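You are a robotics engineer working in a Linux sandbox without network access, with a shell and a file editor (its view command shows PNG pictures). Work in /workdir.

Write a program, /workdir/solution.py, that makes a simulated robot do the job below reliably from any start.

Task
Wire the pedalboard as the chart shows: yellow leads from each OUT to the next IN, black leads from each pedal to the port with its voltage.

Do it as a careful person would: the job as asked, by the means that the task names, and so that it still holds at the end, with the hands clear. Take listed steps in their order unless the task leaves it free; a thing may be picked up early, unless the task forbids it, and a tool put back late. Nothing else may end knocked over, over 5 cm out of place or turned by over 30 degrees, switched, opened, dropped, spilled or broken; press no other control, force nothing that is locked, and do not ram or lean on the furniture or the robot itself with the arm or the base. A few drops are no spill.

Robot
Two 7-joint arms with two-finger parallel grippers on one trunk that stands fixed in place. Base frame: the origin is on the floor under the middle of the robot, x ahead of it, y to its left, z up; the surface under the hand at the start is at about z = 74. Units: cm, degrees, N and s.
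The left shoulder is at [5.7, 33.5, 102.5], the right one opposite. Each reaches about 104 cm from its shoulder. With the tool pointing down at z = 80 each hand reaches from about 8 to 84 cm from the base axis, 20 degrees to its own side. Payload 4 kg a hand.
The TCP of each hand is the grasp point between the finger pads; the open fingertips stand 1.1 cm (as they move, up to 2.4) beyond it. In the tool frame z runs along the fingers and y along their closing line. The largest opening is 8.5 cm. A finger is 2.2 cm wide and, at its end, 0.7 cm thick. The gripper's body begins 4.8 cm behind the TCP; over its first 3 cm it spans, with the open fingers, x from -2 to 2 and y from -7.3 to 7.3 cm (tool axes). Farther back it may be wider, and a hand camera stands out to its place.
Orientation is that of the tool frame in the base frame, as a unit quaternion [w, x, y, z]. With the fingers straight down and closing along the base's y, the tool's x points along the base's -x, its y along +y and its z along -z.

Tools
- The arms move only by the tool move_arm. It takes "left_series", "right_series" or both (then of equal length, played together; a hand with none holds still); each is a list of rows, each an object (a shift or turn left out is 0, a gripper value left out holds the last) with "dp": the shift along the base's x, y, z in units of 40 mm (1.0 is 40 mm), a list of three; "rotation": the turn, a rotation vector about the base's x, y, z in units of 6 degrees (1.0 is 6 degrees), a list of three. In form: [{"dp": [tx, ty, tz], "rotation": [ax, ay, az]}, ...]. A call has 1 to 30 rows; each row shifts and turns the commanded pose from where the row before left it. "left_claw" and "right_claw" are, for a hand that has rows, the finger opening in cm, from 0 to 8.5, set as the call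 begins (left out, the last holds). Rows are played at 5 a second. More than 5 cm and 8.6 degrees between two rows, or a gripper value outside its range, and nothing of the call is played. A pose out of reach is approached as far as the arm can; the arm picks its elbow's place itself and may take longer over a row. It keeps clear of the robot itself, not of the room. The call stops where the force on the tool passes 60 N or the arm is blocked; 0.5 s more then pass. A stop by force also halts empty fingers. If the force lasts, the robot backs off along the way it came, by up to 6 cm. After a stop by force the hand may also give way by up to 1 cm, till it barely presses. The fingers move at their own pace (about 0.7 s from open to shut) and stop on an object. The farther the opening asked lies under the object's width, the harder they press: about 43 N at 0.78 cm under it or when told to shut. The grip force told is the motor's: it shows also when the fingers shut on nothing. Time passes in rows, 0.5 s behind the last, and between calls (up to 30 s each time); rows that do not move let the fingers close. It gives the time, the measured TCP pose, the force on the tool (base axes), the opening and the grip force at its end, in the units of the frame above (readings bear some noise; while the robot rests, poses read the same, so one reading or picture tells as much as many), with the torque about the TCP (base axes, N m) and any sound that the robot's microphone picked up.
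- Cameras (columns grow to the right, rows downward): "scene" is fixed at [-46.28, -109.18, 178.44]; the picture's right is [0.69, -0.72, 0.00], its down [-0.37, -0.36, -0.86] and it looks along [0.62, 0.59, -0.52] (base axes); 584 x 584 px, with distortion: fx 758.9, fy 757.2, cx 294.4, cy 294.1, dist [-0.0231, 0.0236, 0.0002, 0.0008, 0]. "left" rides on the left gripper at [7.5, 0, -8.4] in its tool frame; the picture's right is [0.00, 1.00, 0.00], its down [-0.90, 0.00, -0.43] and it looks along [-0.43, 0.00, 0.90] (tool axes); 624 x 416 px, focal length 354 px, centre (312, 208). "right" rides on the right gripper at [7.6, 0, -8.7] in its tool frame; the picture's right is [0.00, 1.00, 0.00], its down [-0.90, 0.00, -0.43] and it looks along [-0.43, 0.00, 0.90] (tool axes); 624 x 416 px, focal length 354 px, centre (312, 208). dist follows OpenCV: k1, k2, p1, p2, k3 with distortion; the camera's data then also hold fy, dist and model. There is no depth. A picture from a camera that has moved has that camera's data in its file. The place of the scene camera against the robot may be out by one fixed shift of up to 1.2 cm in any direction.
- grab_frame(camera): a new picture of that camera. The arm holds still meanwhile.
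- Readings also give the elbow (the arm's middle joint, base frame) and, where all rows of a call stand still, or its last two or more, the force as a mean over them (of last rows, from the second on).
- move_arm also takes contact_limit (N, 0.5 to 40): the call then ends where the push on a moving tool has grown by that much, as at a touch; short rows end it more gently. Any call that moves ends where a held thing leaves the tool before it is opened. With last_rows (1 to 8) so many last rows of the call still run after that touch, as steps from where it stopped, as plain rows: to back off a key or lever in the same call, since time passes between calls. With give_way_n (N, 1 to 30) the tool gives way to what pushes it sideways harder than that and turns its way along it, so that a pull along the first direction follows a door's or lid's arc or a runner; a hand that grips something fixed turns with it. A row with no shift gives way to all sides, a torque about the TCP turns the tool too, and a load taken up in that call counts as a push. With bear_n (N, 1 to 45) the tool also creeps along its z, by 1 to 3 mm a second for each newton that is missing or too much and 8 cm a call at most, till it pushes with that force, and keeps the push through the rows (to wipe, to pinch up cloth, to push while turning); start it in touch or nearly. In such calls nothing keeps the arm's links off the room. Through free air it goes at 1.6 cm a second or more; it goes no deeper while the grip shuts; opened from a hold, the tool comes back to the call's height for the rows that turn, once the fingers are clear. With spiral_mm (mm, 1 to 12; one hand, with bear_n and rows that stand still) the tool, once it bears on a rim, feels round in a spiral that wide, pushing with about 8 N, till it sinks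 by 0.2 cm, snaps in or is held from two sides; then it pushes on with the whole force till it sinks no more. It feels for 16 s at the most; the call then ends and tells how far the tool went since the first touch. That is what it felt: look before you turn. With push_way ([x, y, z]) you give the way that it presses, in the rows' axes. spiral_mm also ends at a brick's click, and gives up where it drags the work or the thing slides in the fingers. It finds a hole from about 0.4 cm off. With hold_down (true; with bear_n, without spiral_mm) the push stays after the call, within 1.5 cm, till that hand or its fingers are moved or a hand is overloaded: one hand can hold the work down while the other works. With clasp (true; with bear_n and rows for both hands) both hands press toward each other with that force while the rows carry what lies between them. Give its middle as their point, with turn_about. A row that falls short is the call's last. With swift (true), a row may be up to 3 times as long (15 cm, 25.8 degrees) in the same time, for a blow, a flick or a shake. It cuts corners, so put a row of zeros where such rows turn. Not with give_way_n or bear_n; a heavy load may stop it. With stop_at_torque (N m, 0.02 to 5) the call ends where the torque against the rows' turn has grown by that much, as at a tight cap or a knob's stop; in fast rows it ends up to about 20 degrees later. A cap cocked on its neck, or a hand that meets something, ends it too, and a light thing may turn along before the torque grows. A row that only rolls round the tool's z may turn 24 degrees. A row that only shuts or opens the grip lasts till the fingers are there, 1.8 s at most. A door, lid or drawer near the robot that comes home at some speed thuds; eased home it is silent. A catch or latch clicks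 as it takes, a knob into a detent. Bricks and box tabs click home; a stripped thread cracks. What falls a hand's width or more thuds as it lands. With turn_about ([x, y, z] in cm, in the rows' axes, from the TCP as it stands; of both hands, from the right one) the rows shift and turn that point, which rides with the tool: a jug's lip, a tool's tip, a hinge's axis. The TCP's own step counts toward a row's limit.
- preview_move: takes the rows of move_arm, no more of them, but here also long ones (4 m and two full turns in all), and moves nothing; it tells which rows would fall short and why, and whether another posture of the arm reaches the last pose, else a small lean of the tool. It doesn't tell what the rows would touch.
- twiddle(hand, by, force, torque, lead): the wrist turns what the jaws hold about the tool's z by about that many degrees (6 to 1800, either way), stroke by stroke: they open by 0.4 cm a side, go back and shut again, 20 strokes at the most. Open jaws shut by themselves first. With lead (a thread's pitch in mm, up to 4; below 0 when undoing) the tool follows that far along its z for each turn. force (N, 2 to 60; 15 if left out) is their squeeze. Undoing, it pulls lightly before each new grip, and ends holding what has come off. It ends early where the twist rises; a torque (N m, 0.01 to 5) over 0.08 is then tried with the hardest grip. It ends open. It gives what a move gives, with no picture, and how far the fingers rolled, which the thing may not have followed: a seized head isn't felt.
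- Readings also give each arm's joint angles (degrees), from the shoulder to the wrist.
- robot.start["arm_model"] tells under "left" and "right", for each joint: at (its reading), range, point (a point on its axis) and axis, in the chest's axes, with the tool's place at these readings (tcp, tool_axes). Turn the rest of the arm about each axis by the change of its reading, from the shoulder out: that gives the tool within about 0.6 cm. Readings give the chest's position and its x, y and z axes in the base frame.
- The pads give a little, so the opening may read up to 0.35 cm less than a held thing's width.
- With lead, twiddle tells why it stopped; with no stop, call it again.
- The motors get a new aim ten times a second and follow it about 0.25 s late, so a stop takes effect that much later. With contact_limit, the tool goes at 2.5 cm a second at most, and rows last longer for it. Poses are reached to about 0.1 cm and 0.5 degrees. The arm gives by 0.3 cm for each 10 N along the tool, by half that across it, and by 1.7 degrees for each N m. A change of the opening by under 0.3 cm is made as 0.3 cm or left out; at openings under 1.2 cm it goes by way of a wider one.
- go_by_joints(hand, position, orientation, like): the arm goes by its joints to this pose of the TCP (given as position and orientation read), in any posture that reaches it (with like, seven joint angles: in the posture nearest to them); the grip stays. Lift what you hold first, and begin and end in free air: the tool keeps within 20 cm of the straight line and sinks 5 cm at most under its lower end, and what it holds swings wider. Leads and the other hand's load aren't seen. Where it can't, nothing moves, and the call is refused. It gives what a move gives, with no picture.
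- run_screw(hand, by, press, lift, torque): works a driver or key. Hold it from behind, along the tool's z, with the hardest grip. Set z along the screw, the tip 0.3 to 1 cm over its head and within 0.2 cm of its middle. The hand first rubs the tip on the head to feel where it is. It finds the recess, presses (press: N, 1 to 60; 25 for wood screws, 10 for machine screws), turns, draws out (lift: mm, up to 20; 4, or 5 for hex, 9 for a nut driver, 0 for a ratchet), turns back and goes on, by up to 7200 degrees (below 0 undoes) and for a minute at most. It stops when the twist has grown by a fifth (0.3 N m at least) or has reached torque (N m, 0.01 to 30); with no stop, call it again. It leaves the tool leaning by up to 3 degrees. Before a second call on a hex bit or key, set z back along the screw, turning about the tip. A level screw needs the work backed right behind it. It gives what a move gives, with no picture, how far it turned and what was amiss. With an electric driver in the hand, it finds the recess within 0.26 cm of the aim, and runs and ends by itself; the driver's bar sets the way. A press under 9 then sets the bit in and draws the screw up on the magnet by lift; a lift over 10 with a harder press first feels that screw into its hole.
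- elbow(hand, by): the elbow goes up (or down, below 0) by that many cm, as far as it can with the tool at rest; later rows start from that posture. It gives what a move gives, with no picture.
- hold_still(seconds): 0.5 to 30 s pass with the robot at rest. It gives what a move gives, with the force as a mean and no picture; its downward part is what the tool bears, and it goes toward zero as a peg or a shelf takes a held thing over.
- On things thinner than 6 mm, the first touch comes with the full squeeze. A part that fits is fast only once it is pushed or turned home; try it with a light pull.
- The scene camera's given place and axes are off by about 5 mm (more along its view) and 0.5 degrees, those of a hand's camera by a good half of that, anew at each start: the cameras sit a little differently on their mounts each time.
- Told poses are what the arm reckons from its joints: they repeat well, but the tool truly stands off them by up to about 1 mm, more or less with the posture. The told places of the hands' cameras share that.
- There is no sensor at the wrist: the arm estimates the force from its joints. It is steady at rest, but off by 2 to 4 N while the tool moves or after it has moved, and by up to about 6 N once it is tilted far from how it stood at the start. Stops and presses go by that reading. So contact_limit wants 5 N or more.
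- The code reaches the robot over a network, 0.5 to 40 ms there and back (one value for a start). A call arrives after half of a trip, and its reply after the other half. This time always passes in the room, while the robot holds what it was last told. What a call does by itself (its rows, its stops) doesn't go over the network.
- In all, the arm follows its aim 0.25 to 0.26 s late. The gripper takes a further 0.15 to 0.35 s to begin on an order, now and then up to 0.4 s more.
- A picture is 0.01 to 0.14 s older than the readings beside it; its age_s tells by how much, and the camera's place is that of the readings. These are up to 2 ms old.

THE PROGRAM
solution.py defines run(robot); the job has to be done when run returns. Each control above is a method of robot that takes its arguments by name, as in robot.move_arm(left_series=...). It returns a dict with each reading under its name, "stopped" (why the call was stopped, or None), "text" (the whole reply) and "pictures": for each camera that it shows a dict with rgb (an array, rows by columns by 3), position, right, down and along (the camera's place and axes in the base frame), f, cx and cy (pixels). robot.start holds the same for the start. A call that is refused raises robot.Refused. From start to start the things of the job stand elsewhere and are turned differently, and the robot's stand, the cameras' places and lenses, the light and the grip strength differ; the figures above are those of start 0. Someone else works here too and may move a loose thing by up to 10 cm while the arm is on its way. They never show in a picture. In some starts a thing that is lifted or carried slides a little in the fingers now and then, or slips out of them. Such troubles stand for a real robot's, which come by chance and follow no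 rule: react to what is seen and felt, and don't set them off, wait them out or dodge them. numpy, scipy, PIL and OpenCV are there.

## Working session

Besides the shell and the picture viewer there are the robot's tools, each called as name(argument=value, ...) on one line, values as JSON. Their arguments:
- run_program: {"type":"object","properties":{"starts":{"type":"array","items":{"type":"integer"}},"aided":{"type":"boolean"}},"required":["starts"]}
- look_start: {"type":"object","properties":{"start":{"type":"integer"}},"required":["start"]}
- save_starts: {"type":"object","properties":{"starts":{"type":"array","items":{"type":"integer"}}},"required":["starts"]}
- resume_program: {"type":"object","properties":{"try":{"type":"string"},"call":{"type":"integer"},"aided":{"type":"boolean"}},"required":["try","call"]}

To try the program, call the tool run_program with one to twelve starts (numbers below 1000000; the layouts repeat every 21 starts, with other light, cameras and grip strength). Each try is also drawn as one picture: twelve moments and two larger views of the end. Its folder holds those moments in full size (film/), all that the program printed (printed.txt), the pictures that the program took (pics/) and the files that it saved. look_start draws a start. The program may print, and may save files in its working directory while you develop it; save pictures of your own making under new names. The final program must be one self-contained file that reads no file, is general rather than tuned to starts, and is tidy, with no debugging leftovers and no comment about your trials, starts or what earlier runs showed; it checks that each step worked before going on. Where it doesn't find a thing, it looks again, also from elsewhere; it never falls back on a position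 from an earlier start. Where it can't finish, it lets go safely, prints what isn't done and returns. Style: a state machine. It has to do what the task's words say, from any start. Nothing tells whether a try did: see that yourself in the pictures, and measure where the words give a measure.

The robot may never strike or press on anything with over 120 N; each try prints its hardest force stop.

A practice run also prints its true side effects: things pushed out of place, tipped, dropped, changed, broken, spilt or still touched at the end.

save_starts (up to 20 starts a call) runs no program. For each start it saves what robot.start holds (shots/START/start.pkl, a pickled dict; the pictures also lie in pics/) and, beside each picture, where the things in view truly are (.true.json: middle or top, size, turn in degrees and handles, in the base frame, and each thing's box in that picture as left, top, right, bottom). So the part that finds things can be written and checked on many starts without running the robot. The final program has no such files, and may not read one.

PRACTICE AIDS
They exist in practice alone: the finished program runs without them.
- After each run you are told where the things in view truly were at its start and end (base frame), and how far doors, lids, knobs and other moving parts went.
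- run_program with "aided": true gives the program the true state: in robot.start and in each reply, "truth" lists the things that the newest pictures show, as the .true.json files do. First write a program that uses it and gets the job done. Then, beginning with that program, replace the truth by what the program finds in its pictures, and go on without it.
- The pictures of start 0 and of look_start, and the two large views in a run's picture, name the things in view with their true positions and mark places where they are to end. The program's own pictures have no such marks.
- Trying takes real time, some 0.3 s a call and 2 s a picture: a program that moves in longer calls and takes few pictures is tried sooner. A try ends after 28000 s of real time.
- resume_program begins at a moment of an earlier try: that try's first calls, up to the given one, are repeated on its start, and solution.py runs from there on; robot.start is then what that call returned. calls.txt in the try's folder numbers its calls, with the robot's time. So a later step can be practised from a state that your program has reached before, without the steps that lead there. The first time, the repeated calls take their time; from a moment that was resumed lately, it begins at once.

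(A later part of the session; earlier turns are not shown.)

```bash
cd /workdir; cat src/e_leads.py
```

```text
# ---------------------------------------------------------------- the leads

BODY, RELIEF = 3.1, 1.0             # lengths of a plug's body and of the sleeve behind it


@dataclass(frozen=True)
class Kind:
    """A kind of lead."""
    name: str
    tip: float                      # length of the metal tip
    radius: float
    sleeve_radius: float
    cable_radius: float
    cable_length: float


PATCH = Kind("yellow", 3.0, 0.7, 0.48, 0.27, 28.5)
POWER = Kind("black", 0.9, 0.55, 0.38, 0.175, 32.8)
KINDS = (PATCH, POWER)


@dataclass(frozen=True, eq=False)
class Piece:
    """A short straight piece of a lead's cable; match tells how well it was seen."""
    kind: Kind
    middle: np.ndarray
    yaw: float
    pitch: float = 0.0
    match: float = 1.0
    socket: Socket = None           # the one that it is in

    EXTENT = (-1.6, 1.6)            # how far along it pictures are compared

    @property
    def radius(self):
        return self.kind.cable_radius

    @property
    def cylinders(self):
        """Radius, back and front of each coloured part."""
        return [(self.radius, -9.0, 9.0)]

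    @cached_property
    def axis(self):
        return heading(self.yaw, self.pitch)

    def at(self, ahead):
        return self.middle + np.multiply.outer(ahead, self.axis)

    def surroundings(self, step):
        """Distances along and across it at which pictures are compared."""
        width = self.radius + 0.6
        return [values.ravel() for values in np.meshgrid(np.arange(*self.EXTENT, step),
                                                         np.linspace(-width, width, round(2 * width / step) + 1))]

    def render(self, eye, rays, blur):
        """How much of each ray from an eye it covers."""
        offset, slope = eye - self.middle, rays @ self.axis
        sine = np.sqrt(np.maximum(1 - slope ** 2, 1e-4))
        aside = np.abs(rays @ np.cross(self.axis, offset)) / sine
        along = (offset @ self.axis - (rays @ offset) * slope) / sine ** 2
        depth = -np.inf
        for radius, back, front in self.cylinders:
            bulge = np.sqrt(np.maximum(radius ** 2 - aside ** 2, 1e-4)) * np.abs(slope)
            depth = np.maximum(depth, np.minimum(radius - aside, np.minimum(front - along, along - back) * sine + bulge))
        return 0.5 + 0.5 * np.tanh(depth / blur)


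@dataclass(frozen=True, eq=False)
class Plug(Piece):
    """A plug, by the middle of its body."""

    EXTENT = (-3.3, 2.7)

    @classmethod
    def seated(cls, kind, socket, short=0.0, yaw=0.0):
        """A plug in a socket, so far short of home; one that is barely in droops."""
        pitch = np.interp(short, [1.2, 1.6, 1.9], [0.0, 1.5, 5.0])
        return cls(kind, socket.mouth - (BODY / 2 + short) * heading(yaw, pitch), yaw, pitch, socket=socket)

    @property
    def radius(self):
        return self.kind.radius

    @property
    def cylinders(self):
        return [(self.radius, -BODY / 2, BODY / 2), (self.kind.sleeve_radius - 0.04, -BODY / 2 - RELIEF / 2, 0.0),
                (self.kind.sleeve_radius - 0.11, -BODY / 2 - RELIEF, 0.0), (self.kind.cable_radius, -9.0, 0.0)]

    @property
    def tip(self):
        return self.at(BODY / 2 + self.kind.tip)

    @property
    def rear(self):
        return self.at(-BODY / 2 - RELIEF)


@dataclass(eq=False)
class Lead:
    """A cable's course, in steps of 1 cm from its first plug to its second; an unseen plug has no match."""
    kind: Kind
    plugs: list
    course: np.ndarray

    @property
    def sockets(self):
        return {plug.socket for plug in self.plugs} - {None}

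    @cached_property
    def beads(self):
        """Balls that make up the lead: rows of u, v, h and radius."""
        kind, cable = self.kind, np.vstack([self.course, (self.course[1:] + self.course[:-1]) / 2])
        parts = [(cable, kind.cable_radius)]
        for plug in self.plugs:
            parts += [(plug.at(np.linspace(-1.3, 1.3, 6)), kind.radius), (plug.at(np.array([-2.0])), kind.sleeve_radius),
                      (np.linspace(plug.at(1.8), plug.tip, 5), 0.3)]
        return np.vstack([np.insert(points, 3, radius, axis=1) for points, radius in parts])

    def far_plug(self, plug):
        return self.plugs[plug is self.plugs[0]]

    def outer_plug(self, side):
        """The plug that lies farther left (side above 0) or right."""
        return max(self.plugs, key=lambda plug: side * plug.middle[1])

    def pieces(self, plug):
        """What a hand might take to move a plug: pairs of a piece and how far it is behind that plug."""
        course = self.course if plug is self.plugs[0] else self.course[::-1]
        pieces = [(Piece(self.kind, course[step], bearing(course[step - 1] - course[step + 1])), step + BODY / 2 + RELIEF)
                  for step in range(2, len(course) - 2, 2)]
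        far = self.far_plug(plug)
        return pieces + [(end, gap(end.middle, plug.middle)) for end in (plug, far) if end.match and not end.socket]


# ---------------------------------------------------------------- seeing the leads

BLIND_COST, OVERHANG_COST = 0.8, 0.35       # for a cm of cable that a picture can't show, or that is off the table
KINK_COST = 8.0


def likeness(model, seen, weight, across):
    """How well what is seen (last axis) correlates with a model; something along one flank is partly forgiven."""
    best = 0.0
    for flank, price in ((0.0, 0.0), (1.0, 0.07), (-1.0, 0.07)):
        share = weight * ((across * flank <= 0) | (model > 0.5))
        share = share / (share.sum(-1, keepdims=True) + 1e-6)
        a, b = (values - (share * values).sum(-1, keepdims=True) for values in (model, seen))
        spread = np.sqrt((share * a * a).sum(-1) * ((share * b * b).sum(-1) + 0.002) + 1e-9)
        best = np.maximum(best, (share * a * b).sum(-1) / spread - price)
    return best * ((weight * model).sum(-1) > 0.65 * model.sum())


class TopView:
    """A picture laid flat on the table, with maps of how much each spot looks like each kind of lead."""
    HEIGHT = 0.4

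    def __init__(self, picture, board, middle, half_size, cell=0.1):
        self.picture, self.cell = picture, cell
        self.corner = np.array([middle[0] - half_size[0], middle[1] - half_size[1], self.HEIGHT])
        self.points = grid(self.corner, cell * INWARD, cell * LEFTWARD, *(int(2 * half / cell) for half in half_size))
        rgb = picture.sample(picture.rgb, self.points) + 1.0
        hidden = np.zeros(rgb.shape[:2], np.uint8)
        for low, high in board.boxes:
            corners = self.flatten(np.array(list(itertools.product(*zip(low, high)))))
            cv2.fillConvexPoly(hidden, cv2.convexHull(self.cells(corners).round().astype(np.int32)), 1)
        valid = picture.shows(self.points) & (board.margin(self.points) > 0.3) & (hidden == 0)
        bare = np.where(valid[..., None], rgb, np.median(rgb[valid], axis=0) if valid.any() else 1.0)
        bare = cv2.resize(bare, None, fx=cell / 0.4, fy=cell / 0.4, interpolation=cv2.INTER_AREA)
        bare = cv2.medianBlur(np.clip(bare, 1, 255).astype(np.uint8), 15).astype(np.float32)
        red, _, blue = np.moveaxis(rgb / cv2.resize(cv2.blur(bare, (5, 5)), rgb.shape[1::-1]), -1, 0)
        self.valid = valid.astype(np.float32)
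        self.blind_cost = np.where(board.margin(self.points) > 0.3, BLIND_COST, OVERHANG_COST)
        self.maps = {PATCH: np.clip((red - blue) / np.maximum(red, 0.55) / 0.7, 0, 1) * self.valid,
                     POWER: np.clip((0.9 - np.maximum(red, blue)) / 0.6, 0, 1) * self.valid}

    def flatten(self, points, height=HEIGHT):
        """Where the camera's rays through points reach a height."""
        eye = self.picture.eye
        return eye + (points - eye) * (eye[2] - np.asarray(height))[..., None] / np.maximum(eye[2] - points[..., 2:], 1.0)

    def cells(self, points):
        return ((points[..., :2] - self.corner[:2]) / self.cell)[..., ::-1]

    def read(self, image, points, outside=0.0):
        """A map's values at flat points, given in rows and columns."""
        return cv2.remap(image, self.cells(points).astype(np.float32), None, cv2.INTER_LINEAR,
                         borderMode=cv2.BORDER_CONSTANT, borderValue=outside)

    def search(self, guess, alongs, asides, turns):
        """The best match of a piece among its shifts and turns, taken to lie on the table."""
        along, across = guess.surroundings(0.2)
        model = replace(guess, middle=np.zeros(3), yaw=0.0, pitch=0.0).render(
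            100 * UP, unit(np.stack([along, across, np.full_like(along, -100)], -1)), 0.15)
        ahead, aside, yaws = (values.ravel() for values in np.meshgrid(alongs, asides, guess.yaw + np.asarray(turns)))
        forward, sideways = heading(yaws), heading(yaws + 90.0)
        middles = self.flatten(guess.middle) + ahead[:, None] * forward + aside[:, None] * sideways
        points = middles[:, None] + along[:, None] * forward[:, None] + across[:, None] * sideways[:, None]
        match = likeness(model, self.read(self.maps[guess.kind], points), self.read(self.valid, points), across)
        best = np.argmax(match - 0.01 * (ahead ** 2 + aside ** 2))
        return replace(guess, middle=self.flatten(middles[best], guess.radius), yaw=yaws[best], pitch=0.0, match=match[best])

    def plugs(self, kind):
        """What looks like loose plugs of a kind, best first."""
        thick = cv2.GaussianBlur(self.maps[kind], (0, 0), 0.4 / self.cell)
        peaks = (thick > 0.5) & (thick == cv2.dilate(thick, np.ones((int(1.2 / self.cell) | 1,) * 2, np.uint8)))
        found, kept = [], []
        for spot in self.points[peaks][np.argsort(-thick[peaks])[:40]]:
            if not any(gap(spot, self.flatten(plug.middle)) < 1.6 and plug.match > 0.92 for plug in found):
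                plug = self.search(Plug(kind, spot, 0.0), np.arange(-1.2, 1.3, 0.4), (-0.3, 0.0, 0.3), range(-180, 180, 10))
                if plug.match > 0.6:
                    found.append(fit_piece(plug, [self], lying=True))
        for plug in sorted(found, key=lambda plug: -plug.match):
            if plug.match > 0.7 and not any(overlap(plug, better) for better in kept):
                kept.append(plug)
        return kept

    def trace(self, plug):
        """Smooth ways along the cable from a plug: for each cm the places, bearings, costs and parents, best first."""
        kind = plug.kind
        sight = np.maximum(self.maps[kind] / (0.7 if kind is PATCH else 0.55), 0.6 * self.maps[KINDS[kind is PATCH]])
        miss = np.where(self.valid, 3.0 * (1 - np.minimum(sight, 1)) ** 2, self.blind_cost).astype(np.float32)
        turns, asides = np.arange(-30.0, 31.0, 6.0), np.array([0.0, 0.2, -0.2, 0.4, -0.4, 0.6, -0.6])
        places = self.flatten(plug.rear) + asides[:, None] * heading(plug.yaw + 90.0)
        steps = [(places, np.full(7, plug.yaw + 180.0), (asides / 0.4) ** 2, None)]
        for _ in range(int(kind.cable_length) + 8):
            places, bearings, costs, _ = steps[-1]
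            bearings = bearings[:, None] + turns
            ahead = heading(bearings)
            costs = costs[:, None] + (turns / 22.0) ** 2 + sum(
                self.read(miss, places[:, None] + share * ahead, BLIND_COST) for share in (0.5, 1.0)) / 2
            places, bearings, costs = (places[:, None] + ahead).reshape(-1, 3), bearings.ravel(), costs.ravel()
            order = np.argsort(costs)
            cells = np.floor(np.column_stack([places[order, :2] / 0.25, bearings[order] / 12.0])) @ [1e6, 1e3, 1.0]
            best = order[np.sort(np.unique(cells, return_index=True)[1])[:400]]
            steps.append((places[best], bearings[best], costs[best], best // len(turns)))
        return steps

    def course(self, steps, step, index, plugs):
        """The traced way that ends at a step's state, raised where it runs up to seated plugs."""
        points = []
        for places, _, _, parents in steps[step::-1]:
            points.append(places[index])
            index = index if parents is None else parents[index]
        flat, radius = np.array(points[::-1]), plugs[0].kind.cable_radius
        rise = np.zeros(step + 1)
        for plug, away in zip(plugs, (np.arange(step + 1.0), np.arange(step, -1.0, -1))):
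            rise = np.maximum(rise, bool(plug.socket) * np.cos(np.minimum(away, 16.0) * np.pi / 32) ** 2)
        course = self.flatten(flat, radius + rise * (SOCKET_H - radius))
        if len(plugs) == 2 and all(plug.socket for plug in plugs):      # a loop stands out from its plugs and sags
            for _ in range(3):
                course = self.flatten(flat, np.maximum(SOCKET_H - ((course[:, 0] + BODY + RELIEF) / 7.4) ** 2, radius))
        return course


def overlap(a, b):
    """Whether two plugs are the same thing seen twice."""
    return gap(a.at(np.array([-1.0, 0.0, 1.0]))[:, None], b.at(np.array([-1.0, 0.0, 1.0]))).min() < 0.8


def fit_piece(guess, views, lying=False):
    """The piece's pose that best explains the views; a lying piece is taken to be flat on the table."""
    if lying:
        guess = replace(guess, middle=views[0].flatten(guess.middle, guess.radius), pitch=0.0)
    along, across = guess.surroundings(1.2 * views[0].cell)
    around = guess.at(along) + across[:, None] * heading(guess.yaw + 90.0)
    patches = [(view, unit(around - view.picture.eye), view.read(view.maps[guess.kind], view.flatten(around)[None])[0],
                view.read(view.valid, view.flatten(around)[None])[0]) for view in views]

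    def pose(values):
        rise, pitch = (0.0, 0.0) if lying else values[4:]
        return replace(guess, middle=guess.middle + [values[1], values[2], rise], yaw=guess.yaw + 10 * values[3],
                       pitch=guess.pitch + 10 * pitch)

    def misfit(values):
        piece = pose(values)
        return np.concatenate([*(((1 + values[0]) * piece.render(view.picture.eye, rays, 1.4 * view.cell) - seen) * weight
                                 for view, rays, seen, weight in patches), 0.1 * values])

    fitted = pose(least_squares(misfit, np.zeros(4 if lying else 6), loss="cauchy", f_scale=0.3, max_nfev=12).x)
    return replace(fitted, match=min(likeness(fitted.render(view.picture.eye, rays, 1.4 * view.cell), seen, weight, across)
                                     for view, rays, seen, weight in patches))


def plug_in(view, kind, socket):
    """How well a view shows a plug's rear end before a socket, and how far short of home that plug is."""
    points = grid(socket.mouth + 1.3 * LEFTWARD, -0.1 * INWARD, -0.1 * LEFTWARD, 80, 27)
    seen, shown = (view.read(image, view.flatten(points)) for image in (view.maps[kind], view.valid))
    points, seen = points[shown > 0.99], seen[shown > 0.99]
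    rays, fits = unit(points - view.picture.eye), [(0.0, 0.0)]
    for short, yaw in itertools.product(np.arange(-0.3, kind.tip, 0.1), np.arange(-6.0, 6.1, 1.5)):
        plug = Plug.seated(kind, socket, short, yaw)
        near = np.abs(points[:, 0] - plug.at(-BODY / 2)[0]) < 1.5
        if near.sum() > 400:
            fits.append((likeness(plug.render(view.picture.eye, rays[near], 0.08), seen[near], np.ones(near.sum()),
                                  points[near, 1] - socket.v), short))
    return max(fits)


def slide_of(plug, picture):
    """How far ahead of its expected place a held plug is, by the front rim of its body; 0 if that doesn't show."""
    ahead, around = np.arange(-1.4, 1.41, 0.04), np.linspace(-0.8, 0.8, 15)
    back = np.outer(np.cos(around), heading(plug.yaw, plug.pitch + 90.0)) + np.outer(np.sin(around), heading(plug.yaw + 90.0))
    colours = picture.sample(picture.rgb, plug.at(BODY / 2 - 0.1 + ahead)[:, None] + plug.radius * back).mean(1) + 8.0
    strength = colours[:, :2].min(1) / colours[:, 2] if plug.kind is PATCH else 1.0 / colours.max(1)
    fall = np.convolve(np.log(strength), [-1, -1, -1, 0, 1, 1, 1], "valid") / 3
    rim = np.argmax(fall * np.exp(-ahead[3:-3] ** 2 / 2))
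    return ahead[3 + rim] if fall[rim] > 0.25 else 0.0


def triangulate(views, pieces):
    """A piece that was found flat in each of two views, at the height where both agree."""
    heights = np.arange(pieces[0].radius, 7.0, 0.1)
    first, second = (view.flatten(piece.middle, heights) for view, piece in zip(views, pieces))
    best = np.abs((first - second) @ heading(pieces[1].yaw + 90.0)).argmin()
    return replace(pieces[1], middle=second[best])


def join(view, steps, start, end):
    """The cheapest traced way from one plug to another: its cost, and the lead."""
    seated = bool(start.socket) + bool(end.socket)
    length, spread = start.kind.cable_length + 1.5 * seated, 1.2 + seated
    goal, best = view.flatten(end.rear), (np.inf, 0, 0)
    for step in range(int(length - 3 * spread), len(steps)):
        places, bearings, costs, _ = steps[step]
        offset = goal - places
        ahead = np.clip(offset @ end.axis, -0.5, 0.5)
        total = (costs + (gap(offset, ahead[:, None] * end.axis) / (0.5 if end.socket else 0.35)) ** 2
                 + (wrap(bearings - end.yaw) / 25.0) ** 2 + ((step + ahead - length) / spread) ** 2)
        best = min(best, (total.min(), step, total.argmin()))
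    return best[0], Lead(start.kind, [start, end], view.course(steps, *best[1:], [start, end]))


def bridge(plugs, views, traces):
    """The cheapest way to join two plugs' traces across a kink that neither can follow: its cost, and the lead."""
    (first, first_way, first_cost), (second, second_way, second_cost) = (
        [np.array([step[part][0] for step in steps]) for part in range(3)] for steps in traces)
    missing = plugs[0].kind.cable_length - np.add.outer(np.arange(len(first)), np.arange(len(second)))
    leap, bend = gap(first[:, None], second), wrap(first_way[:, None] - second_way - 180.0)
    total = np.where((missing > leap - 1.0) & (leap < 6.0),
                     first_cost[:, None] + second_cost + KINK_COST + np.abs(missing) + (bend / 35.0) ** 2, np.inf)
    a, b = (view.course(steps, step, 0, [plug])
            for plug, view, steps, step in zip(plugs, views, traces, np.unravel_index(total.argmin(), total.shape)))
    between = np.linspace(a[-1], b[-1], int(gap(a[-1], b[-1])) + 2)[1:-1]
    return total.min(), Lead(plugs[0].kind, list(plugs), np.vstack([a, between, b[::-1]]))


def find_leads(views, kind, seated, partners):
    """The leads of a kind; seated lists its plugs that are in sockets, partners the sockets meant to share a lead."""
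    sightings = [(plug.match - 0.004 * gap(plug.middle, view.picture.eye), plug)
                 for view in views for plug in view.plugs(kind)]
    plugs = list(seated)
    for _, plug in sorted(sightings, key=lambda sighting: -sighting[0]):
        if len(plugs) < 9 and not any(overlap(plug, known) for known in plugs):
            plugs.append(plug)
    traces = {(plug, view): view.trace(plug) for plug in plugs for view in views if view.picture.shows(plug.rear)}

    def worth(plug):
        return 100.0 if plug.socket else 20.0 + 80.0 * (plug.match - 0.9)

    options = []
    for a, b in itertools.combinations(plugs, 2):
        ways = [join(view, traces[start, view], start, end)
                for view in views for start, end in ((a, b), (b, a)) if (start, view) in traces]
        nearest = [min((view for view in views if (plug, view) in traces), default=None,
                       key=lambda view: gap(view.picture.eye, plug.middle)) for plug in (a, b)]
        if None not in nearest:
            ways.append(bridge((a, b), nearest, [traces[pair] for pair in zip((a, b), nearest)]))
        if ways:
            cost, lead = min(ways, key=lambda way: way[0])
            options.append((cost - worth(a) - worth(b) - 12.0 * ({a.socket, b.socket} in partners), lead))
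    for (plug, view), steps in traces.items():
        step = int(kind.cable_length)
        course = view.course(steps, step, 0, [plug])
        yaw = bearing(course[-1] - course[-3])
        unseen = Plug(kind, course[-1] + (RELIEF + BODY / 2) * heading(yaw), yaw, match=0.0)
        options.append((steps[step][2][0] + 6.0 - worth(plug), Lead(kind, [plug, unseen], course)))
    options = [option for option in options if option[0] < 0]
    best_cost, best = 0.0, []
    for chosen in itertools.chain.from_iterable(itertools.combinations(options, count) for count in (1, 2, 3)):
        used = [plug for _, lead in chosen for plug in lead.plugs]
        cost = sum(cost for cost, _ in chosen)
        if cost < best_cost and len(set(used)) == len(used):
            best_cost, best = cost, [lead for _, lead in chosen]
    return best
```

```bash
cd /workdir; cat src/f_plan.py
```

```text
# ---------------------------------------------------------------- holding and carrying

FINGERTIP, FINGER_HALF_WIDTH = 2.38, 1.1    # beyond the TCP with the fingers nearly shut; across their closing line
TABLE_GAP = 0.08                    # left under the fingertips
BITE = 0.65                         # the most that the fingertips reach past a piece's axis
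SAG = 0.1                           # a lifted piece hangs so much lower in the fingers
CARRY_H, LAY_H = 6.5, 1.5
STANDOFF = 1.0                      # between a socket and the tip that is about to enter it


def hand_gap(pose, opening, points):
    """How far points are from the hand and its camera."""
    local = (points - pose.place) @ pose.axes
    x, y, z = np.abs(local[:, 0]), np.abs(local[:, 1]), local[:, 2]
    half = opening / 2
    thickness = np.interp(z, [-7.8, -6.6, -2.0, -1.4], [3.75, 2.0, 2.0, FINGER_HALF_WIDTH])
    width = np.interp(z, [-10.0, -8.4, -6.6, -2.7, -1.4, FINGERTIP],
                      [3.75, 5.0, 6.3 + 0.12 * opening, half + 3.1, half + 1.4, half + 0.8])
    outside = np.linalg.norm(np.maximum([x - thickness, y - width, z - FINGERTIP], 0.0), axis=0)
    return np.minimum(outside, np.linalg.norm(local - CAMERA_PLACE, axis=1) - 3.2)


@dataclass(frozen=True, eq=False)
class Hold:
    """How a hand takes a piece: tilt is the hand's when the piece is level; a half turn puts the camera ahead of it."""
    hand: str
    piece: Piece
    tilt: float
    turn: float = 0.0
    roll: float = 0.0
    slide: float = 0.0              # how far the piece has slid ahead in the fingers

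    @property
    def opening(self):
        return max(2 * self.piece.radius + 0.9, 1.4)

    @cached_property
    def lean(self):
        pitch = -self.piece.pitch if self.turn else self.piece.pitch
        return Pose(np.zeros(3), self.piece.yaw + self.turn, self.tilt + pitch, self.roll)

    @cached_property
    def bite(self):
        """How far the fingertips' middle can get past the piece's axis."""
        _, tilt, roll = np.abs(np.sin(np.radians(self.lean.angles)))
        lowest = FINGER_HALF_WIDTH * tilt + (self.opening / 2 + 0.75) * roll
        return min(self.piece.middle[2] - lowest - TABLE_GAP, BITE)

    @cached_property
    def pose(self):
        nip = self.piece.at(-0.15) + self.bite * replace(self.lean, tilt=0.0).axes[:, 2]
        return self.lean.shifted(nip - FINGERTIP * self.lean.axes[:, 2])

    def backed_off(self, distance):
        return self.pose.shifted(distance * (0.2 * UP - 0.8 * self.pose.axes[:, 2]))

    def room(self, beads):
        """How far the hand keeps from each bead on its way down."""
        return np.min([hand_gap(self.backed_off(distance), self.opening, beads[:, :3])
                       for distance in (0.0, 2.0, 4.0)], axis=0) - beads[:, 3]

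    def riding(self, point, pose):
        """Where a point of the piece is with the hand at a pose."""
        offset = point + self.slide * self.piece.axis - SAG * UP - self.pose.place
        return pose.place + pose.axes @ (offset @ self.pose.axes)

    def held(self, pose):
        """The piece with the hand at a pose."""
        axis = self.riding(self.piece.at(1.0), pose) - self.riding(self.piece.middle, pose)
        return replace(self.piece, middle=self.riding(self.piece.middle, pose), yaw=bearing(axis),
                       pitch=math.degrees(math.asin(axis[2])))

    def placing(self, point, place, lean):
        """The hand's pose, turned like lean, that has a point of the piece at a place."""
        return lean.shifted(place - self.riding(point, lean))

    def carrying(self, middle, yaw):
        """The hand's pose that has the piece level at a place."""
        return self.placing(self.piece.middle, middle, Pose(np.zeros(3), yaw + self.turn, self.tilt))


@dataclass(frozen=True, eq=False)
class Move:
    """A piece taken and carried through stations (place, yaw): into a socket, or to be laid down at the last."""
    hold: Hold
    stations: list
    socket: Socket = None

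    def holding(self, **changes):
        return replace(self, hold=replace(self.hold, **changes))

    def looks(self, arms):
        """Two poses from which the hand sees the piece, the first from the side."""
        pose = self.hold.pose
        side = np.sign((arms.shoulder(self.hold.hand) - pose.place) @ pose.axes[:, 1]) * pose.axes[:, 1]
        return [self.hold.backed_off(13.0).shifted(7.0 * side), self.hold.backed_off(7.0)]

    def route(self):
        """The hand's poses from the lift on."""
        lift = self.hold.pose.shifted(max(CARRY_H - self.hold.piece.middle[2], 0.0) * UP)
        return [lift] * (not self.hold.piece.socket) + [self.hold.carrying(*station) for station in self.stations]

    def plugged(self, depth):
        """The hand's pose with the plug's tip so deep in the socket."""
        return self.hold.carrying(self.socket.mouth + (depth - self.hold.piece.kind.tip - BODY / 2) * INWARD, 0.0)

    def laid_down(self):
        return self.hold.carrying(lifted(self.stations[-1][0], LAY_H), self.stations[-1][1])


def trail(lead, tail, *places):
    """Where a lead's far end comes to lie when its other end is drawn straight from place to place."""
    length = max(gap(*(plug.middle for plug in lead.plugs)), lead.kind.cable_length + 3.0)
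    for start, goal in zip(places, places[1:]):
        for share in np.linspace(0.1, 1.0, 10):
            way = lifted(start + share * (goal - start) - tail, 0.0)
            tail = tail + np.maximum(gap(way, 0.0) - length, 0.0)[..., None] * unit(way)
    return tail


# ---------------------------------------------------------------- planning

@dataclass(frozen=True)
class Link:
    """Two sockets that one lead is to join."""
    kind: Kind
    left: Socket
    right: Socket

    def __str__(self):
        return f"{self.kind.name} lead between {self.left} and {self.right}"

    @property
    def sockets(self):
        return {self.left, self.right}

    @property
    def middle(self):
        return (self.left.v + self.right.v) / 2

    @property
    def span(self):
        return self.left.v - self.right.v

    @property
    def half_width(self):
        """Of the part of the table that its loop will cover."""
        return max(self.span / 2 + 1.5, 5.5)

    @property
    def depth(self):
        return BODY + RELIEF + min(2 * self.kind.cable_length / math.pi - self.span / 2, 13.0) + 1.5

    def covers(self, points):
        """Whether its loop would come to lie over any of some points."""
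        return bool(((points[..., 0] > -self.depth) & (np.abs(points[..., 1] - self.middle) < self.half_width)).any())


def list_links(sockets, chain):
    """The links in working order: the widest patch link, then from left to right, so that no loop traps a lead."""
    ends = [(PATCH, sockets[a, "OUT"], sockets[b, "IN"]) for a, b in zip(chain, chain[1:])]
    ends += [(POWER, sockets[pedal, "power"], sockets[SUPPLY, sockets[pedal, "power"].label]) for pedal in PEDALS]
    links = [Link(kind, *sorted(pair, key=lambda socket: -socket.v)) for kind, *pair in ends]
    first = max(links, key=lambda link: link.span * (link.kind is PATCH))
    return sorted(links, key=lambda link: (link is not first, -link.middle))


SEAT_TILTS = {12.0: 0.0, 20.0: 1.5, 6.0: 2.0, 28.0: 6.0}        # with their costs: a leaning hand has a shallow bite
RELAY_LEANS = ([(tilt, 0.0) for tilt in (0.0, 12.0, -12.0, 24.0, -24.0, -34.0, -44.0)]
               + [(0.0, roll) for roll in (10.0, -10.0, 17.0, -17.0)])
MOST_ROLL = {PATCH: 17.0, POWER: 10.0}      # with more, the upper finger misses the plug
RELAY_COST = 10.0                   # of a move that seats nothing
DRAG_COST, UNPLUG_COST = 10.0, 40.0
UNDER_COST = 3.0                    # for each cm that a lead is left in the way of a loop
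TIDY_LIMIT = 65.0                   # no more is spent on getting it out of the way
MIRED = 8.0                         # a plug whose place costs more than this is better dragged out
MOST_PUSH = 5.0                     # a lead that is pushed farther along itself bows out
NEAR_END = 9.0                      # a plug follows a piece of cable that is held so near to it
NO_BEAD = np.array([99.0, 0.0, 0.0, 0.0])
BEST_LANE = {PATCH: -9.0, POWER: -14.0}     # a stiff lead swings outward when its plug is turned to a socket


def is_arched(beads):
    """Which beads are cable that stands out high from the sockets, so that fingertips can get under it."""
    return (beads[:, 2] > 2.6) & (beads[:, 0] < -7.0)


class Planner:
    """Proposes moves for the leads as they were last seen; costs are in rough units of trouble."""

    def __init__(self, arms, board, leads, made, setbacks):
        self.arms, self.board, self.leads, self.made, self.setbacks = arms, board, leads, made, setbacks
        self.arches = np.vstack([NO_BEAD, *(lead.beads[is_arched(lead.beads)] for lead in leads if len(lead.sockets) == 2)])

    def moves(self, links, tidy):
        """Moves that bring on the first of the open links, best first; with tidy, other leads make way first."""
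        link, shares = links[0], self.share_out(links)
        begun = link in shares and shares[link].sockets
        for kind in (POWER, PATCH) if tidy else ():
            options = []
            for later, lead in shares.items():
                if later is not link and lead.kind is kind and not lead.sockets:
                    shift, limit = self.way_out(lead, links[:links.index(later)])
                    if shift < -20.0 or (shift and link.covers(lead.beads) and (begun or shift < 0)):
                        options += [(cost, move) for cost, move in self.parkings(lead, np.sign(shift), limit)
                                    if cost < TIDY_LIMIT + UNDER_COST * abs(shift)]
                        options += [(cost, move) for cost, move in self.uncoverings(lead, link) if cost < TIDY_LIMIT]
            yield from self.ranked(options, 5)
        if link in shares:
            lead = shares[link]
            plug, socket, side = self.next_plug(lead, link)
            yield from self.ranked([*self.seatings(lead, plug, socket, side), *self.stagings(lead, plug, socket, side),
                                    *self.clearings(lead, plug), *self.drags(lead, plug)], 20)

    def ranked(self, options, count):
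        """The cheapest few moves that keep clear of the boxes and within reach."""
        moves = (move for cost, move in sorted(options, key=lambda option: option[0]) if cost < np.inf)
        return itertools.islice(filter(self.is_clear, moves), count)

    def path(self, move):
        end = move.plugged(move.hold.piece.kind.tip) if move.socket else move.laid_down()
        return [*move.looks(self.arms), move.hold.pose, *move.route(), end]

    def is_clear(self, move, path=None, margin=0.3):
        path = path or self.path(move)
        poses = (a.toward(b, share) for a, b in zip(path, path[1:]) for share in (0.0, 0.25, 0.5, 0.75, 1.0))
        return all(self.arms.within_reach(move.hold.hand, pose)
                   and hand_gap(pose, move.hold.opening, self.board.skin).min() > margin for pose in poses)

    def share_out(self, links):
        """Which lead is to make each link: the one that is in it, else so that the leads move least."""
        shares = {link: lead for link in links for lead in self.leads if lead.sockets & link.sockets}

        def effort(link, lead):
            order = links.index(link)
            shift, _ = self.way_out(lead, links[:order])
            distance = link.middle - lead.course[:, 1].mean()
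            cramped = self.cramping(lead.outer_plug(shift or distance).middle)
            return abs(shift) + RELAY_COST * bool(shift) + 0.005 * distance ** 2 + (6.0 - order) * cramped

        for kind in KINDS:
            free = [lead for lead in self.leads if lead.kind is kind and not lead.sockets]
            wanting = [link for link in links if link.kind is kind and link not in shares][:len(free)]
            shares.update(zip(wanting, min(itertools.permutations(free, len(wanting)),
                                           key=lambda order: sum(map(effort, wanting, order)))))
        return shares

    def way_out(self, lead, links):
        """How far left a lead must go to be out from under the loops of some links, and past which v."""
        if not any(link.covers(lead.beads) for link in links):
            return 0.0, None
        left = max(link.middle + link.half_width for link in links)
        right = min(link.middle - link.half_width for link in links)
        length, along = gap(*(plug.tip for plug in lead.plugs)), lead.beads[:, 1]
        ways = [(left - along.min(), left)] * bool(left + length < self.board.left + 1.0)
        ways += [(right - along.max(), right)] * bool(right - length > self.board.right - 1.0)
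        return min(ways, key=lambda way: abs(way[0]), default=(0.0, None))

    def next_plug(self, lead, link):
        """The plug to seat next, its socket and the side that this is on; a first plug pulls its lead along."""
        sockets = {1.0: link.left, -1.0: link.right}
        if lead.sockets:
            side = 1.0 if link.right in lead.sockets else -1.0
            return next(plug for plug in lead.plugs if not plug.socket), sockets[side], side
        side = math.copysign(1.0, link.middle - lead.course[:, 1].mean())
        head, tail = lead.outer_plug(side).middle, lead.outer_plug(-side).middle
        if gap(tail, sockets[side].mouth) < lead.kind.cable_length + 6.0 and self.mire(lead, tail) > max(self.mire(lead, head), MIRED):
            side = -side
        return lead.outer_plug(side), sockets[side], side

    def others(self, lead, seated=(False, True)):
        """The beads of the other leads, or of just the loose or the seated ones."""
        return np.vstack([NO_BEAD, *(own.beads for own in self.leads if own is not lead and bool(own.sockets) in seated)])

    def sidestep(self, hold):
        """How far in front of a hold the fingers come down, to push back a loop that stands over it."""
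        if not hold.piece.socket:
            for step in (0.0, 1.5, 2.5, 3.5):
                if hold.room(self.arches + step * np.append(INWARD, 0.0)).min() > 0.9:
                    return step
        return 0.0

    def trouble(self, hold, lead, socket=None):
        """The cost of a hold: endless if it can't be taken, high if other cables are in the fingers' way."""
        if (not self.arms.within_reach(hold.hand, hold.pose) or self.board.margin(hold.piece.middle) < 0.8
                or hand_gap(hold.pose, hold.opening, self.board.skin).min() < 0.4):
            return np.inf
        beads, step = self.others(lead), self.sidestep(hold)
        if not isinstance(hold.piece, Plug) and gap(beads[:, :3], hold.piece.middle).min() < 0.6:
            return np.inf
        beads[:, 0] += step * is_arched(beads)
        room = hold.room(beads)
        if ((room < 0.0) & (beads[:, 2] > 3.0) & (beads[:, 3] > 0.5)).any():        # a seated plug does not give way
            return np.inf
        room = (room - np.interp(beads[:, 2], [2.9, 3.4], [0.0, 0.8])).min()       # the fingers' links can catch a high cable
        near = [failed for failed in self.setbacks if gap(failed.hold.piece.middle, hold.piece.middle) < 2.5]
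        alike = [failed for failed in self.setbacks if (failed.hold.hand, failed.hold.tilt) == (hold.hand, hold.tilt)
                 and (failed in near or socket and failed.socket == socket)]
        return (np.interp(room, [-0.15, 0.1, 0.6], [40.0, 6.0, 0.0]) + np.interp(abs(hold.pose.yaw), [100, 170], [0, 6])
                + 4.0 * step + 3.5 * len(near) * (len(near) + 1) + 2.0 * len(alike))

    def mire(self, lead, places):
        """The cost of a plug's lying at places: in or by loops, where it can't be seen, or where moves have failed."""
        loops = self.others(lead, seated=[True])
        lack = np.interp(loops[:, 2], [0.5, 2.9, 4.1], [2.4, 3.2, 4.8]) - gap(places[..., None, :], loops[:, :3])
        unseen = sum(20.0 * (gap(places, plug.middle) < 7.0) for plug in lead.plugs if not plug.match)
        failed = sum(5.0 * (gap(places, move.hold.piece.middle) < 3.0) for move in self.setbacks)
        inside = ((loops[:, 2] > 1.5) & (loops[:, 0] < places[..., :1]) & (np.abs(loops[:, 1] - places[..., 1:2]) < 0.5)).any(-1)
        return 10.0 * (np.maximum(lack.max(-1), 0.0) + inside) + unseen + failed

    def cramping(self, places):
        """How much room a hand lacks between the boxes and plugs that lie at places."""
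        to_boxes = np.minimum(self.board.clearance(lifted(places, 6.5)), self.board.clearance(lifted(places, 14.0)) - 1.5)
        return np.maximum(6.5 - to_boxes, 0.0)

    def crowding(self, lead, heads, tails):
        """The cost of laying a lead straight from each head to each tail."""
        beads, shares = self.others(lead), np.linspace(-0.05, 1.05, 23)
        points = heads[:, None] + shares[:, None] * (tails - heads)[:, None]
        room, nearest = cKDTree(beads[:, :2]).query(points[..., :2])
        weight = np.interp(shares, [0.05, 0.1, 0.9, 0.95], [4.0, 0.3, 0.3, 2.0])
        weight = np.where(beads[nearest, 3] > 0.5, 1.0 + 1.5 * weight, weight)
        cost = (weight * np.maximum(1.0 - room / 3.5, 0.0) ** 2).sum(1)
        for ends, weight in ((heads, 2.0), (tails, 1.0)):
            cost += weight * (self.cramping(ends) + 2.0 * np.maximum(4.0 - self.board.margin(ends), 0.0))
        return cost

    def sweeping(self, lead, start, tail, heads, tails):
        """The cost of shoving other loose leads aside when a lead swings from one line to others."""
        beads, sides = self.others(lead, seated=[False]), []
        for a, b in ((start[None], tail[None]), (heads, tails)):
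            share = (beads[:, 1] - a[:, 1:2]) / (b[:, 1:2] - a[:, 1:2] + 1e-6)
            sides.append(np.sign(beads[:, 0] - a[:, :1] - share * (b[:, :1] - a[:, :1])) * (np.abs(share - 0.5) < 0.5))
        return 0.15 * (sides[0] * sides[1] < 0).sum(1)

    def lanes(self):
        return np.arange(self.board.front + 3.0, -6.0, 1.5)

    def strain(self, hand, tilt, socket):
        """The cost of working at a socket with a hand at a tilt; the arm needs reach to spare for rocking a plug."""
        slack = self.arms.slack(hand, socket.mouth + 2.0 * (UP - INWARD), heading(0.0, tilt - 90.0))
        return SEAT_TILTS[tilt] + np.interp(slack, [1.5, 2.5, 4.5], [20.0, 3.0, 0.0])

    def in_socket(self, socket, pull_out):
        """Ways to push a plug home that is part way in, or else to pull it out and lay it down."""
        for plug in (plug for lead in self.leads for plug in lead.plugs if plug.socket == socket):
            for hand, tilt in itertools.product(HANDS, SEAT_TILTS):
                hold, cost = Hold(hand, plug, tilt), self.strain(hand, tilt, socket)
                if self.arms.within_reach(hand, hold.pose):
                    further, move = self.withdrawal(hold, socket) if pull_out else (0.0, Move(hold, [], socket))
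                    yield cost + 0.2 * further, move

    def withdrawal(self, hold, socket):
        """The cost and the move of taking a held plug back from a socket, to a good place for another try."""
        lead, plug = min(((lead, plug) for lead in self.leads for plug in lead.plugs if lead.kind is hold.piece.kind),
                         key=lambda pair: gap(pair[1].middle, hold.piece.middle))
        stations = self.approach(lead.kind, socket)[::-1]
        start, far = stations[-1][0], lead.far_plug(plug)
        if not far.socket:
            far = replace(far, middle=trail(lead, far.middle, plug.middle, start))
        options = [(200.0, Move(hold, stations + [(start - 6.0 * INWARD, 0.0)]))]
        for side in [math.copysign(1.0, socket.v - far.middle[1])] if far.socket else (1.0, -1.0):
            spots, run, yaws, _, costs = self.spots(lead, start, far, side)
            costs = costs + np.minimum(self.staging_cost(lead, socket, side, spots, yaws), RELAY_COST)
            costs[self.arms.slack(hold.hand, lifted(spots, 3.0), heading(yaws, hold.tilt - 90.0)) < 2.5] = np.inf
            options += [(costs[best], Move(hold, stations + [(spots[best] - run[best], yaws[best]), (spots[best], yaws[best])]))
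                        for best in np.argsort(costs)[:20]]
        return next(((cost, move) for cost, move in sorted(options, key=lambda option: option[0])
                     if self.is_clear(move, [*move.route()[-3:], move.laid_down()])), options[0])

    @staticmethod
    def approach(kind, socket):
        """The last stations before a socket."""
        ready = socket.mouth - (BODY / 2 + kind.tip + STANDOFF) * INWARD
        return [(lifted(ready, CARRY_H), 0.0), (ready, 0.0)]

    def seatings(self, lead, plug, socket, side):
        """Ways to carry a plug straight into its socket."""
        if not plug.match:
            return
        start, yaw = lifted(plug.middle, CARRY_H), wrap(plug.yaw, 90.0 * side)
        way, approach, routes = side * (socket.v - start[1]), self.approach(lead.kind, socket), []
        if lead.sockets or way < 8.0:
            routes.append((0.0, [(np.array([-9.5, (start[1] + socket.v) / 2, CARRY_H]), yaw / 2)] + approach))
        else:
            for lane in self.lanes():
                stations = [(np.array([lane, v, CARRY_H]), 90.0 * side)
                            for v in (start[1] + side * min(way - 7.0, 10.0), socket.v - side * 7.0)] + approach
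                tail = trail(lead, lead.far_plug(plug).middle, start, *(place for place, _ in stations[:3]))
                head = np.array([-12.0, socket.v, 0.0])
                hemmed = max(4.0 - gap(self.others(lead)[:, :3], tail).min(), 0.0)
                routes.append((0.3 * self.crowding(lead, head[None], tail[None])[0] + 2.0 * hemmed
                               + 0.2 * abs(lane - BEST_LANE[lead.kind]), stations))
        least = min(cost for cost, _ in routes)
        for hand, tilt in itertools.product(HANDS, SEAT_TILTS):
            hold = Hold(hand, replace(plug, yaw=yaw), tilt)
            trouble = self.trouble(hold, lead, socket) + self.strain(hand, tilt, socket)
            for cost, stations in routes:
                yield trouble + min(cost - least, 5.0), Move(hold, stations, socket)

    def staging_cost(self, lead, socket, side, spots, yaws):
        """How ill plugs that lie at spots are placed for one hand to take them and seat them."""
        reached = np.zeros(len(spots), bool)
        for hand, tilt in itertools.product(HANDS, list(SEAT_TILTS)[:2]):
            if self.strain(hand, tilt, socket) < 4.0:
                reached |= self.arms.slack(hand, lifted(spots, 2.5), heading(yaws, tilt - 90.0)) > 4.0
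        past = side * (spots[:, 1] - socket.v)
        return ~reached * (10.0 + 0.5 * np.abs(past)) + 0.5 * np.maximum(past, 0.0) * (not lead.sockets)

    def stagings(self, lead, plug, socket, side):
        """Ways to lay a plug where one hand can take it and seat it."""
        return self.relays(lead, plug, side, lambda spots, yaws, _: self.staging_cost(lead, socket, side, spots, yaws))

    def parkings(self, lead, side, limit):
        """Ways to pull a lead by its outer end to one side, till all of it is past a v, or first to free that end."""
        def shortfall(spots, _, tails):
            under = side * (limit - tails[:, 1]) + BODY / 2 + lead.kind.tip + 1.5
            off_lane = np.abs(tails[:, 0] - BEST_LANE[lead.kind]) + np.abs(spots[:, 0] - BEST_LANE[lead.kind])
            helps = (side * (tails[:, 1] - tail.middle[1]) > 3.0) | (self.cramping(spots) < self.cramping(head.middle) - 1.0)
            return np.where(helps, UNDER_COST * np.maximum(under, 0.0) + 0.2 * off_lane, np.inf)

        head, tail = lead.outer_plug(side), lead.outer_plug(-side)
        return self.relays(lead, head, side, shortfall)

    def uncoverings(self, lead, link):
        """Ways to lay a plug that a link's loop would hide in front of that loop; parking its lead is better."""
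        for side in (1.0, -1.0):
            if link.covers(lead.outer_plug(side).middle):
                yield from self.relays(lead, lead.outer_plug(side), side,
                                       lambda spots, *_: np.where(spots[:, 0] < -link.depth - 1.5, 35.0, np.inf))

    def clearings(self, lead, plug):
        """Ways to shift the loose leads that lie against a plug, or against the one that it can be dragged by."""
        def shortfall(spots, _, tails):
            lines = spots[:, None] + np.linspace(-0.1, 1.1, 25)[:, None] * (tails - spots)[:, None]
            to_ends = np.minimum(*(gap(spots, own.middle) for own in loose.plugs))
            return (4.0 * np.maximum(4.5 - gap(lines, end.middle).min(1), 0.0) + 0.3 * to_ends
                    + (RELAY_COST + DRAG_COST) * (end is not plug))

        for loose, end in itertools.product(self.leads, lead.plugs):
            if loose is not lead and not (loose.sockets or end.socket) and gap(loose.beads[:, :3], end.middle).min() < 3.0:
                for side in (1.0, -1.0):
                    yield from self.relays(loose, loose.outer_plug(side), side, shortfall)

    def drags(self, lead, plug):
        """Ways to drag a plug that is hard to get at by its lead's other plug, which may have to leave its socket."""
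        def shortfall(spots, _, tails):
            neck = tails + NEAR_END * unit(lifted(spots - tails, 0.0))
            return np.where(gap(tails, plug.middle) > 2.5, DRAG_COST + 4.0 * self.cramping(neck), np.inf)

        far = lead.far_plug(plug)
        if far.socket:
            return [(UNPLUG_COST + cost, move) for cost, move in self.in_socket(far.socket, pull_out=True)]
        return self.relays(lead, far, math.copysign(1.0, far.middle[1] - plug.middle[1]), shortfall)

    def spots(self, lead, start, far, side):
        """Places to lay a plug that is at start: each with the last straight run to it, its yaw, tail and cost."""
        along = np.arange(self.board.right + 3.0, self.board.left - 2.0, 1.5)
        spots = np.stack(np.meshgrid(self.lanes(), along, CARRY_H), -1).reshape(-1, 3)
        shifts = spots - start
        run = np.maximum(np.abs(shifts[:, 1:2]) - 12.0, 0.0) * np.sign(shifts[:, 1:2]) * LEFTWARD
        if far.socket:
            tails = np.tile([-10.0, far.socket.v + 3.0 * side, 0.0], (len(spots), 1))
            slack = lead.kind.cable_length - gap(spots, tails)
            costs = np.where((slack > 4.5) & (slack < 14.0), 0.5 * slack - 2.0, np.inf)
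        else:
            turning = trail(lead, far.middle, start, spots - run)
            tails, push = trail(lead, turning, spots - run, spots), gap(start, far.middle) - gap(spots, far.middle)
            costs = (np.where(push < MOST_PUSH, 0.6 * np.maximum(push, 0.0), np.inf) + self.mire(lead, tails)
                     + self.sweeping(lead, start, far.middle, spots - run, turning))
        yaws = wrap(bearing(spots - tails), 90.0 * side)
        costs = costs + self.crowding(lead, spots, tails) + 1.5 * self.mire(lead, spots) + 0.05 * gap(spots, start)
        return spots, run, yaws, tails, np.where(np.abs(yaws - 90.0 * side) < 60.0, costs, np.inf)

    def relays(self, lead, plug, side, shortfall):
        """Ways to lay a plug down elsewhere, held by itself or its cable; shortfall rates the places."""
        start = lifted(plug.middle, CARRY_H)
        spots, run, yaws, tails, costs = self.spots(lead, start, lead.far_plug(plug), side)
        costs = costs + RELAY_COST + shortfall(spots, yaws, tails)
        for piece, behind in lead.pieces(plug):
            flipped = behind > 0 and isinstance(piece, Plug)
            piece = replace(piece, yaw=wrap(piece.yaw, 90.0 * side * (-1 if flipped else 1)))
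            if behind < NEAR_END:
                facing, places = yaws, spots - behind * heading(yaws)
                follows = not behind or lead.kind is PATCH or (places - piece.middle) @ piece.axis < 0.6 * MOST_PUSH
            elif lead.kind is POWER or lead.sockets:        # only a stiff, loose lead shifts as a whole
                continue
            else:
                facing, places = np.full(len(spots), piece.yaw), piece.middle + lifted(spots - start, CARRY_H - piece.middle[2])
                follows = (gap(spots, start) < 9.0) & (np.abs((spots - start) @ piece.axis) < MOST_PUSH)
            safe = np.minimum(self.board.margin(places), self.board.margin(spots)) > (4.5 if behind else 0.0)
            rated = np.where(follows & safe & (gap(places, piece.middle) > 3.0), costs + self.staleness(lead, places), np.inf)
            most_roll = MOST_ROLL[lead.kind] * isinstance(piece, Plug)
            for hand, half_turn, (tilt, roll) in itertools.product(HANDS, (0.0, 180.0), RELAY_LEANS):
                hold = Hold(hand, piece, tilt, -math.copysign(half_turn, piece.yaw), roll)
                trouble = self.trouble(hold, lead) if abs(roll) <= most_roll and rated.min() < np.inf else np.inf
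                if trouble < np.inf:
                    reached = self.arms.slack(hand, lifted(places, 3.0), heading(facing + hold.turn, tilt - 90.0)) > 2.5
                    best = np.where(reached, rated, np.inf).argmin()
                    stations = [(places[best] - run[best], facing[best]), (places[best], facing[best])]
                    awkward = (0.06 * abs(tilt) + 0.025 * roll ** 2) * (1 + bool(behind)) + bool(half_turn) + 0.5 * behind
                    yield (rated[best] if reached[best] else np.inf) + trouble + awkward, Move(hold, stations)

    def staleness(self, lead, places):
        """The cost of laying something down again where the last few moves did, which gets nowhere."""
        return sum(6.0 * (gap(places, move.stations[-1][0]) < 4.5) for move in self.made[-8:]
                   if not move.socket and move.hold.piece.kind is lead.kind)
```

```bash
cd /workdir; cat tmp/t_ins.py; python3 tmp/t_ins.py black 021_ | cut -c1-220
```

```text
import sys,re,glob
kind=sys.argv[1]; runs=sorted(sum([glob.glob('/workdir/runs/'+a+'*') for a in sys.argv[2:]],[]))
for run in runs:
    T=open(run+'/log.txt').read().split('MOVE ')[1:]
    for t in T:
        h=t.split('\n')[0]
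        if kind not in h or '-> lay' in h or 'CARRY -> AIM' not in t: continue
        body=t[t.index('CARRY -> AIM'):]; body=re.split(r'-> (LET_GO|WITHDRAW)',body)[0]
        P=re.findall(r'#\d+ t=\S+ move [lr]\[(\S+) +(\S+) +(\S+) ?\] \[ ?(\S+) (\S+) (\S+)\] op\S+ F\[(\S+) (\S+) (\S+)\](.*)',body)
        if not P: continue
        u0,v0,h0=map(float,P[0][:3]); s=''
        for p in P[1:7]:
            tag='S' if "'bear_n': 9" in p[9] else 'R' if 'bear_n' in p[9] else 'p' if 'contact' in p[9] else None
            if tag: s+=' %s%.2f'%(tag,float(p[0])-u0-0.6)+('(%.2f,%.2f)'%(float(p[1])-v0,float(p[2])-h0) if tag=='S' else '')+('|' if 'STOP' in p[9] else '[%s]'%p[6])+('SNAP' if 'snap' in p[9] else '')
        ok='snap' in body
        print(run[-2:],h.split()[0],h.split()[1][0],re.search(r'tilt(\S+)',h)[1],h.split('-> ')[1].split(' (')[0].replace(' ',''),'p'+re.search(r'seen.* p(\S+)',t)[1],'sl'+re.search(r'slide (\S+)',t)[1],s,'' if ok else 'FAIL')
44 8 l 6 red9V p0 sl0.40  p1.12[-17]SNAP 
44 9 l 12 grey9V p0 sl0.00  p1.06[-19]SNAP 
44 10 r 28 blue12V p0 sl0.20  p1.45[-15]SNAP 
44 12 r 12 grey12V p0 sl0.08  p1.02|SNAP 
44 13 r 12 grey18V p0 sl0.04  p1.28[-18]SNAP 
44 16 r 12 green18V p0 sl0.12  p0.89|SNAP 
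47 10 r 28 red9V p0 sl0.04  p0.92|SNAP 
47 11 r 12 grey9V p0 sl0.20  p0.88|SNAP 
47 13 r 12 blue12V p0 sl0.28  p1.04|SNAP 
47 14 r 12 grey12V p0 sl0.16  p0.85|SNAP 
47 16 r 12 grey18V p0 sl0.28  p1.05|SNAP 
47 18 r 12 green18V p0 sl0.20  p0.89|SNAP 
49 9 l 12 red9V p0 sl0.08  p1.22[-19]SNAP 
49 10 r 12 grey9V p0 sl0.12  p0.88|SNAP 
49 11 r 20 blue12V p0 sl0.28  p1.11[-20]SNAP 
49 13 r 12 grey12V p0 sl0.12  p1.06|SNAP 
49 14 r 12 grey18V p0 sl0.24  p1.25[-19]SNAP 
49 15 r 12 green18V p0 sl0.04  p0.33| FAIL
49 16 r 20 green18V p0 sl0.24  p1.04|SNAP 
50 11 r 28 red9V p0 sl0.36  p0.90|SNAP 
50 12 r 12 grey9V p0 sl0.16  p0.66| FAIL
50 13 r 20 grey9V p0 sl0.16  p1.00[-21]SNAP 
50 16 r 20 blue12V p0 sl0.36  p0.98[-20]SNAP 
50 17 r 20 grey12V p0 sl0.20  p1.15|SNAP 
50 19 r 12 grey18V p0 sl0.36  p0.91|SNAP 
50 21 r 12 green18V p0 sl0.20  p0.81| FAIL
50 22 r 20 green18V p0 sl0.12  p1.29[-20] FAIL
50 23 r 12 green18V p0 sl0.12  p0.72| FAIL
50 24 r 6 green18V p0 sl0.16  p0.96[-21]SNAP 
52 10 l 12 red9V p0 sl0.20  p0.92[-22]SNAP 
52 11 l 12 grey9V p0 sl0.20  p1.03|SNAP 
52 13 r 28 blue12V p0 sl0.20  p1.11[-21]SNAP 
52 14 r 12 grey12V p0 sl-0.08  p0.99|SNAP 
52 18 r 12 grey18V p0 sl0.04  p1.06|SNAP 
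52 21 r 12 green18V p0 sl-0.16  p1.02|SNAP 
54 10 l 12 red9V p0 sl0.32  p1.18[-21]SNAP 
54 11 r 12 grey9V p0 sl0.08  p1.01|SNAP 
54 12 r 20 blue12V p0 sl0.12  p1.10[-19]SNAP 
54 14 r 12 grey12V p0 sl0.16  p1.04|SNAP 
54 15 r 12 grey18V p0 sl0.16  p0.89|SNAP 
54 17 r 12 green18V p0 sl0.08  p1.04[-20]SNAP 
74 16 l 12 red9V p0 sl0.16  p1.25[-20]SNAP 
74 18 l 12 grey9V p0 sl0.00  p0.56| FAIL
74 19 l 20 grey9V p0 sl0.04  p0.77| FAIL
74 20 r 20 grey9V p0 sl0.00  p0.95|SNAP 
74 22 l 12 blue12V p-0 sl-0.12  p-0.25| FAIL
74 23 r 12 grey12V p0 sl0.04  p0.84|SNAP 
74 24 l 12 blue12V p0 sl-0.20  p0.42| FAIL
74 25 l 6 blue12V p0 sl-0.08  p0.95|SNAP 
74 27 r 12 grey18V p0 sl0.28  p1.04[-18]SNAP 
74 28 r 12 green18V p0 sl-0.24  p0.23| FAIL
74 29 r 20 green18V p0 sl0.40  p1.05|SNAP 
76 10 l 6 red9V p0 sl0.44  p1.05|SNAP 
76 11 r 12 grey9V p0 sl0.20  p0.99|SNAP 
76 12 r 20 blue12V p0 sl-0.04  p0.99|SNAP 
76 15 r 12 grey12V p0 sl-0.04  p1.01|SNAP 
76 16 r 12 grey18V p0 sl0.00  p1.10|SNAP 
76 18 r 12 green18V p0 sl0.16  p0.89|SNAP 
79 12 l 6 red9V p0 sl0.12  p0.95|SNAP 
79 16 r 12 grey9V p0 sl0.48  p0.53| FAIL
79 17 l 20 grey9V p0 sl0.04  p0.98|SNAP 
79 18 l 12 red9V p0 sl0.32  p1.13[-20]SNAP 
79 19 r 20 blue12V p0 sl0.08  p0.90|SNAP 
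79 22 r 12 grey12V p0 sl0.16  p0.99|SNAP 
79 24 r 12 grey18V p0 sl0.16  p1.03[-20]SNAP 
79 25 r 12 green18V p0 sl0.16  p1.05|SNAP 
83 10 l 12 red9V p0 sl0.28  p0.93|SNAP 
83 11 r 12 grey9V p0 sl0.24  p0.99|SNAP 
83 12 r 20 blue12V p0 sl0.08  p0.10| FAIL
83 13 l 20 blue12V p0 sl0.16  p0.83|SNAP 
83 14 r 12 grey12V p0 sl0.16  p1.01|SNAP 
83 19 r 12 grey18V p0 sl0.04  p0.00| FAIL
83 20 r 28 grey18V p0 sl0.00  p1.07|SNAP 
83 21 r 12 green18V p0 sl0.32  p1.10[-19]SNAP 
90 9 l 12 red9V p0 sl0.12  p1.01[-19]SNAP 
90 11 l 12 grey9V p0 sl0.00  p0.94|SNAP 
90 12 l 6 blue12V p0 sl0.20  p1.16[-15]SNAP 
90 13 l 12 grey12V p0 sl0.08  p1.13[-18]SNAP 
90 14 l 12 grey18V p0 sl0.08  p1.05[-16]SNAP 
90 17 l 12 green18V p0 sl0.32  p1.14[-15]SNAP 
```

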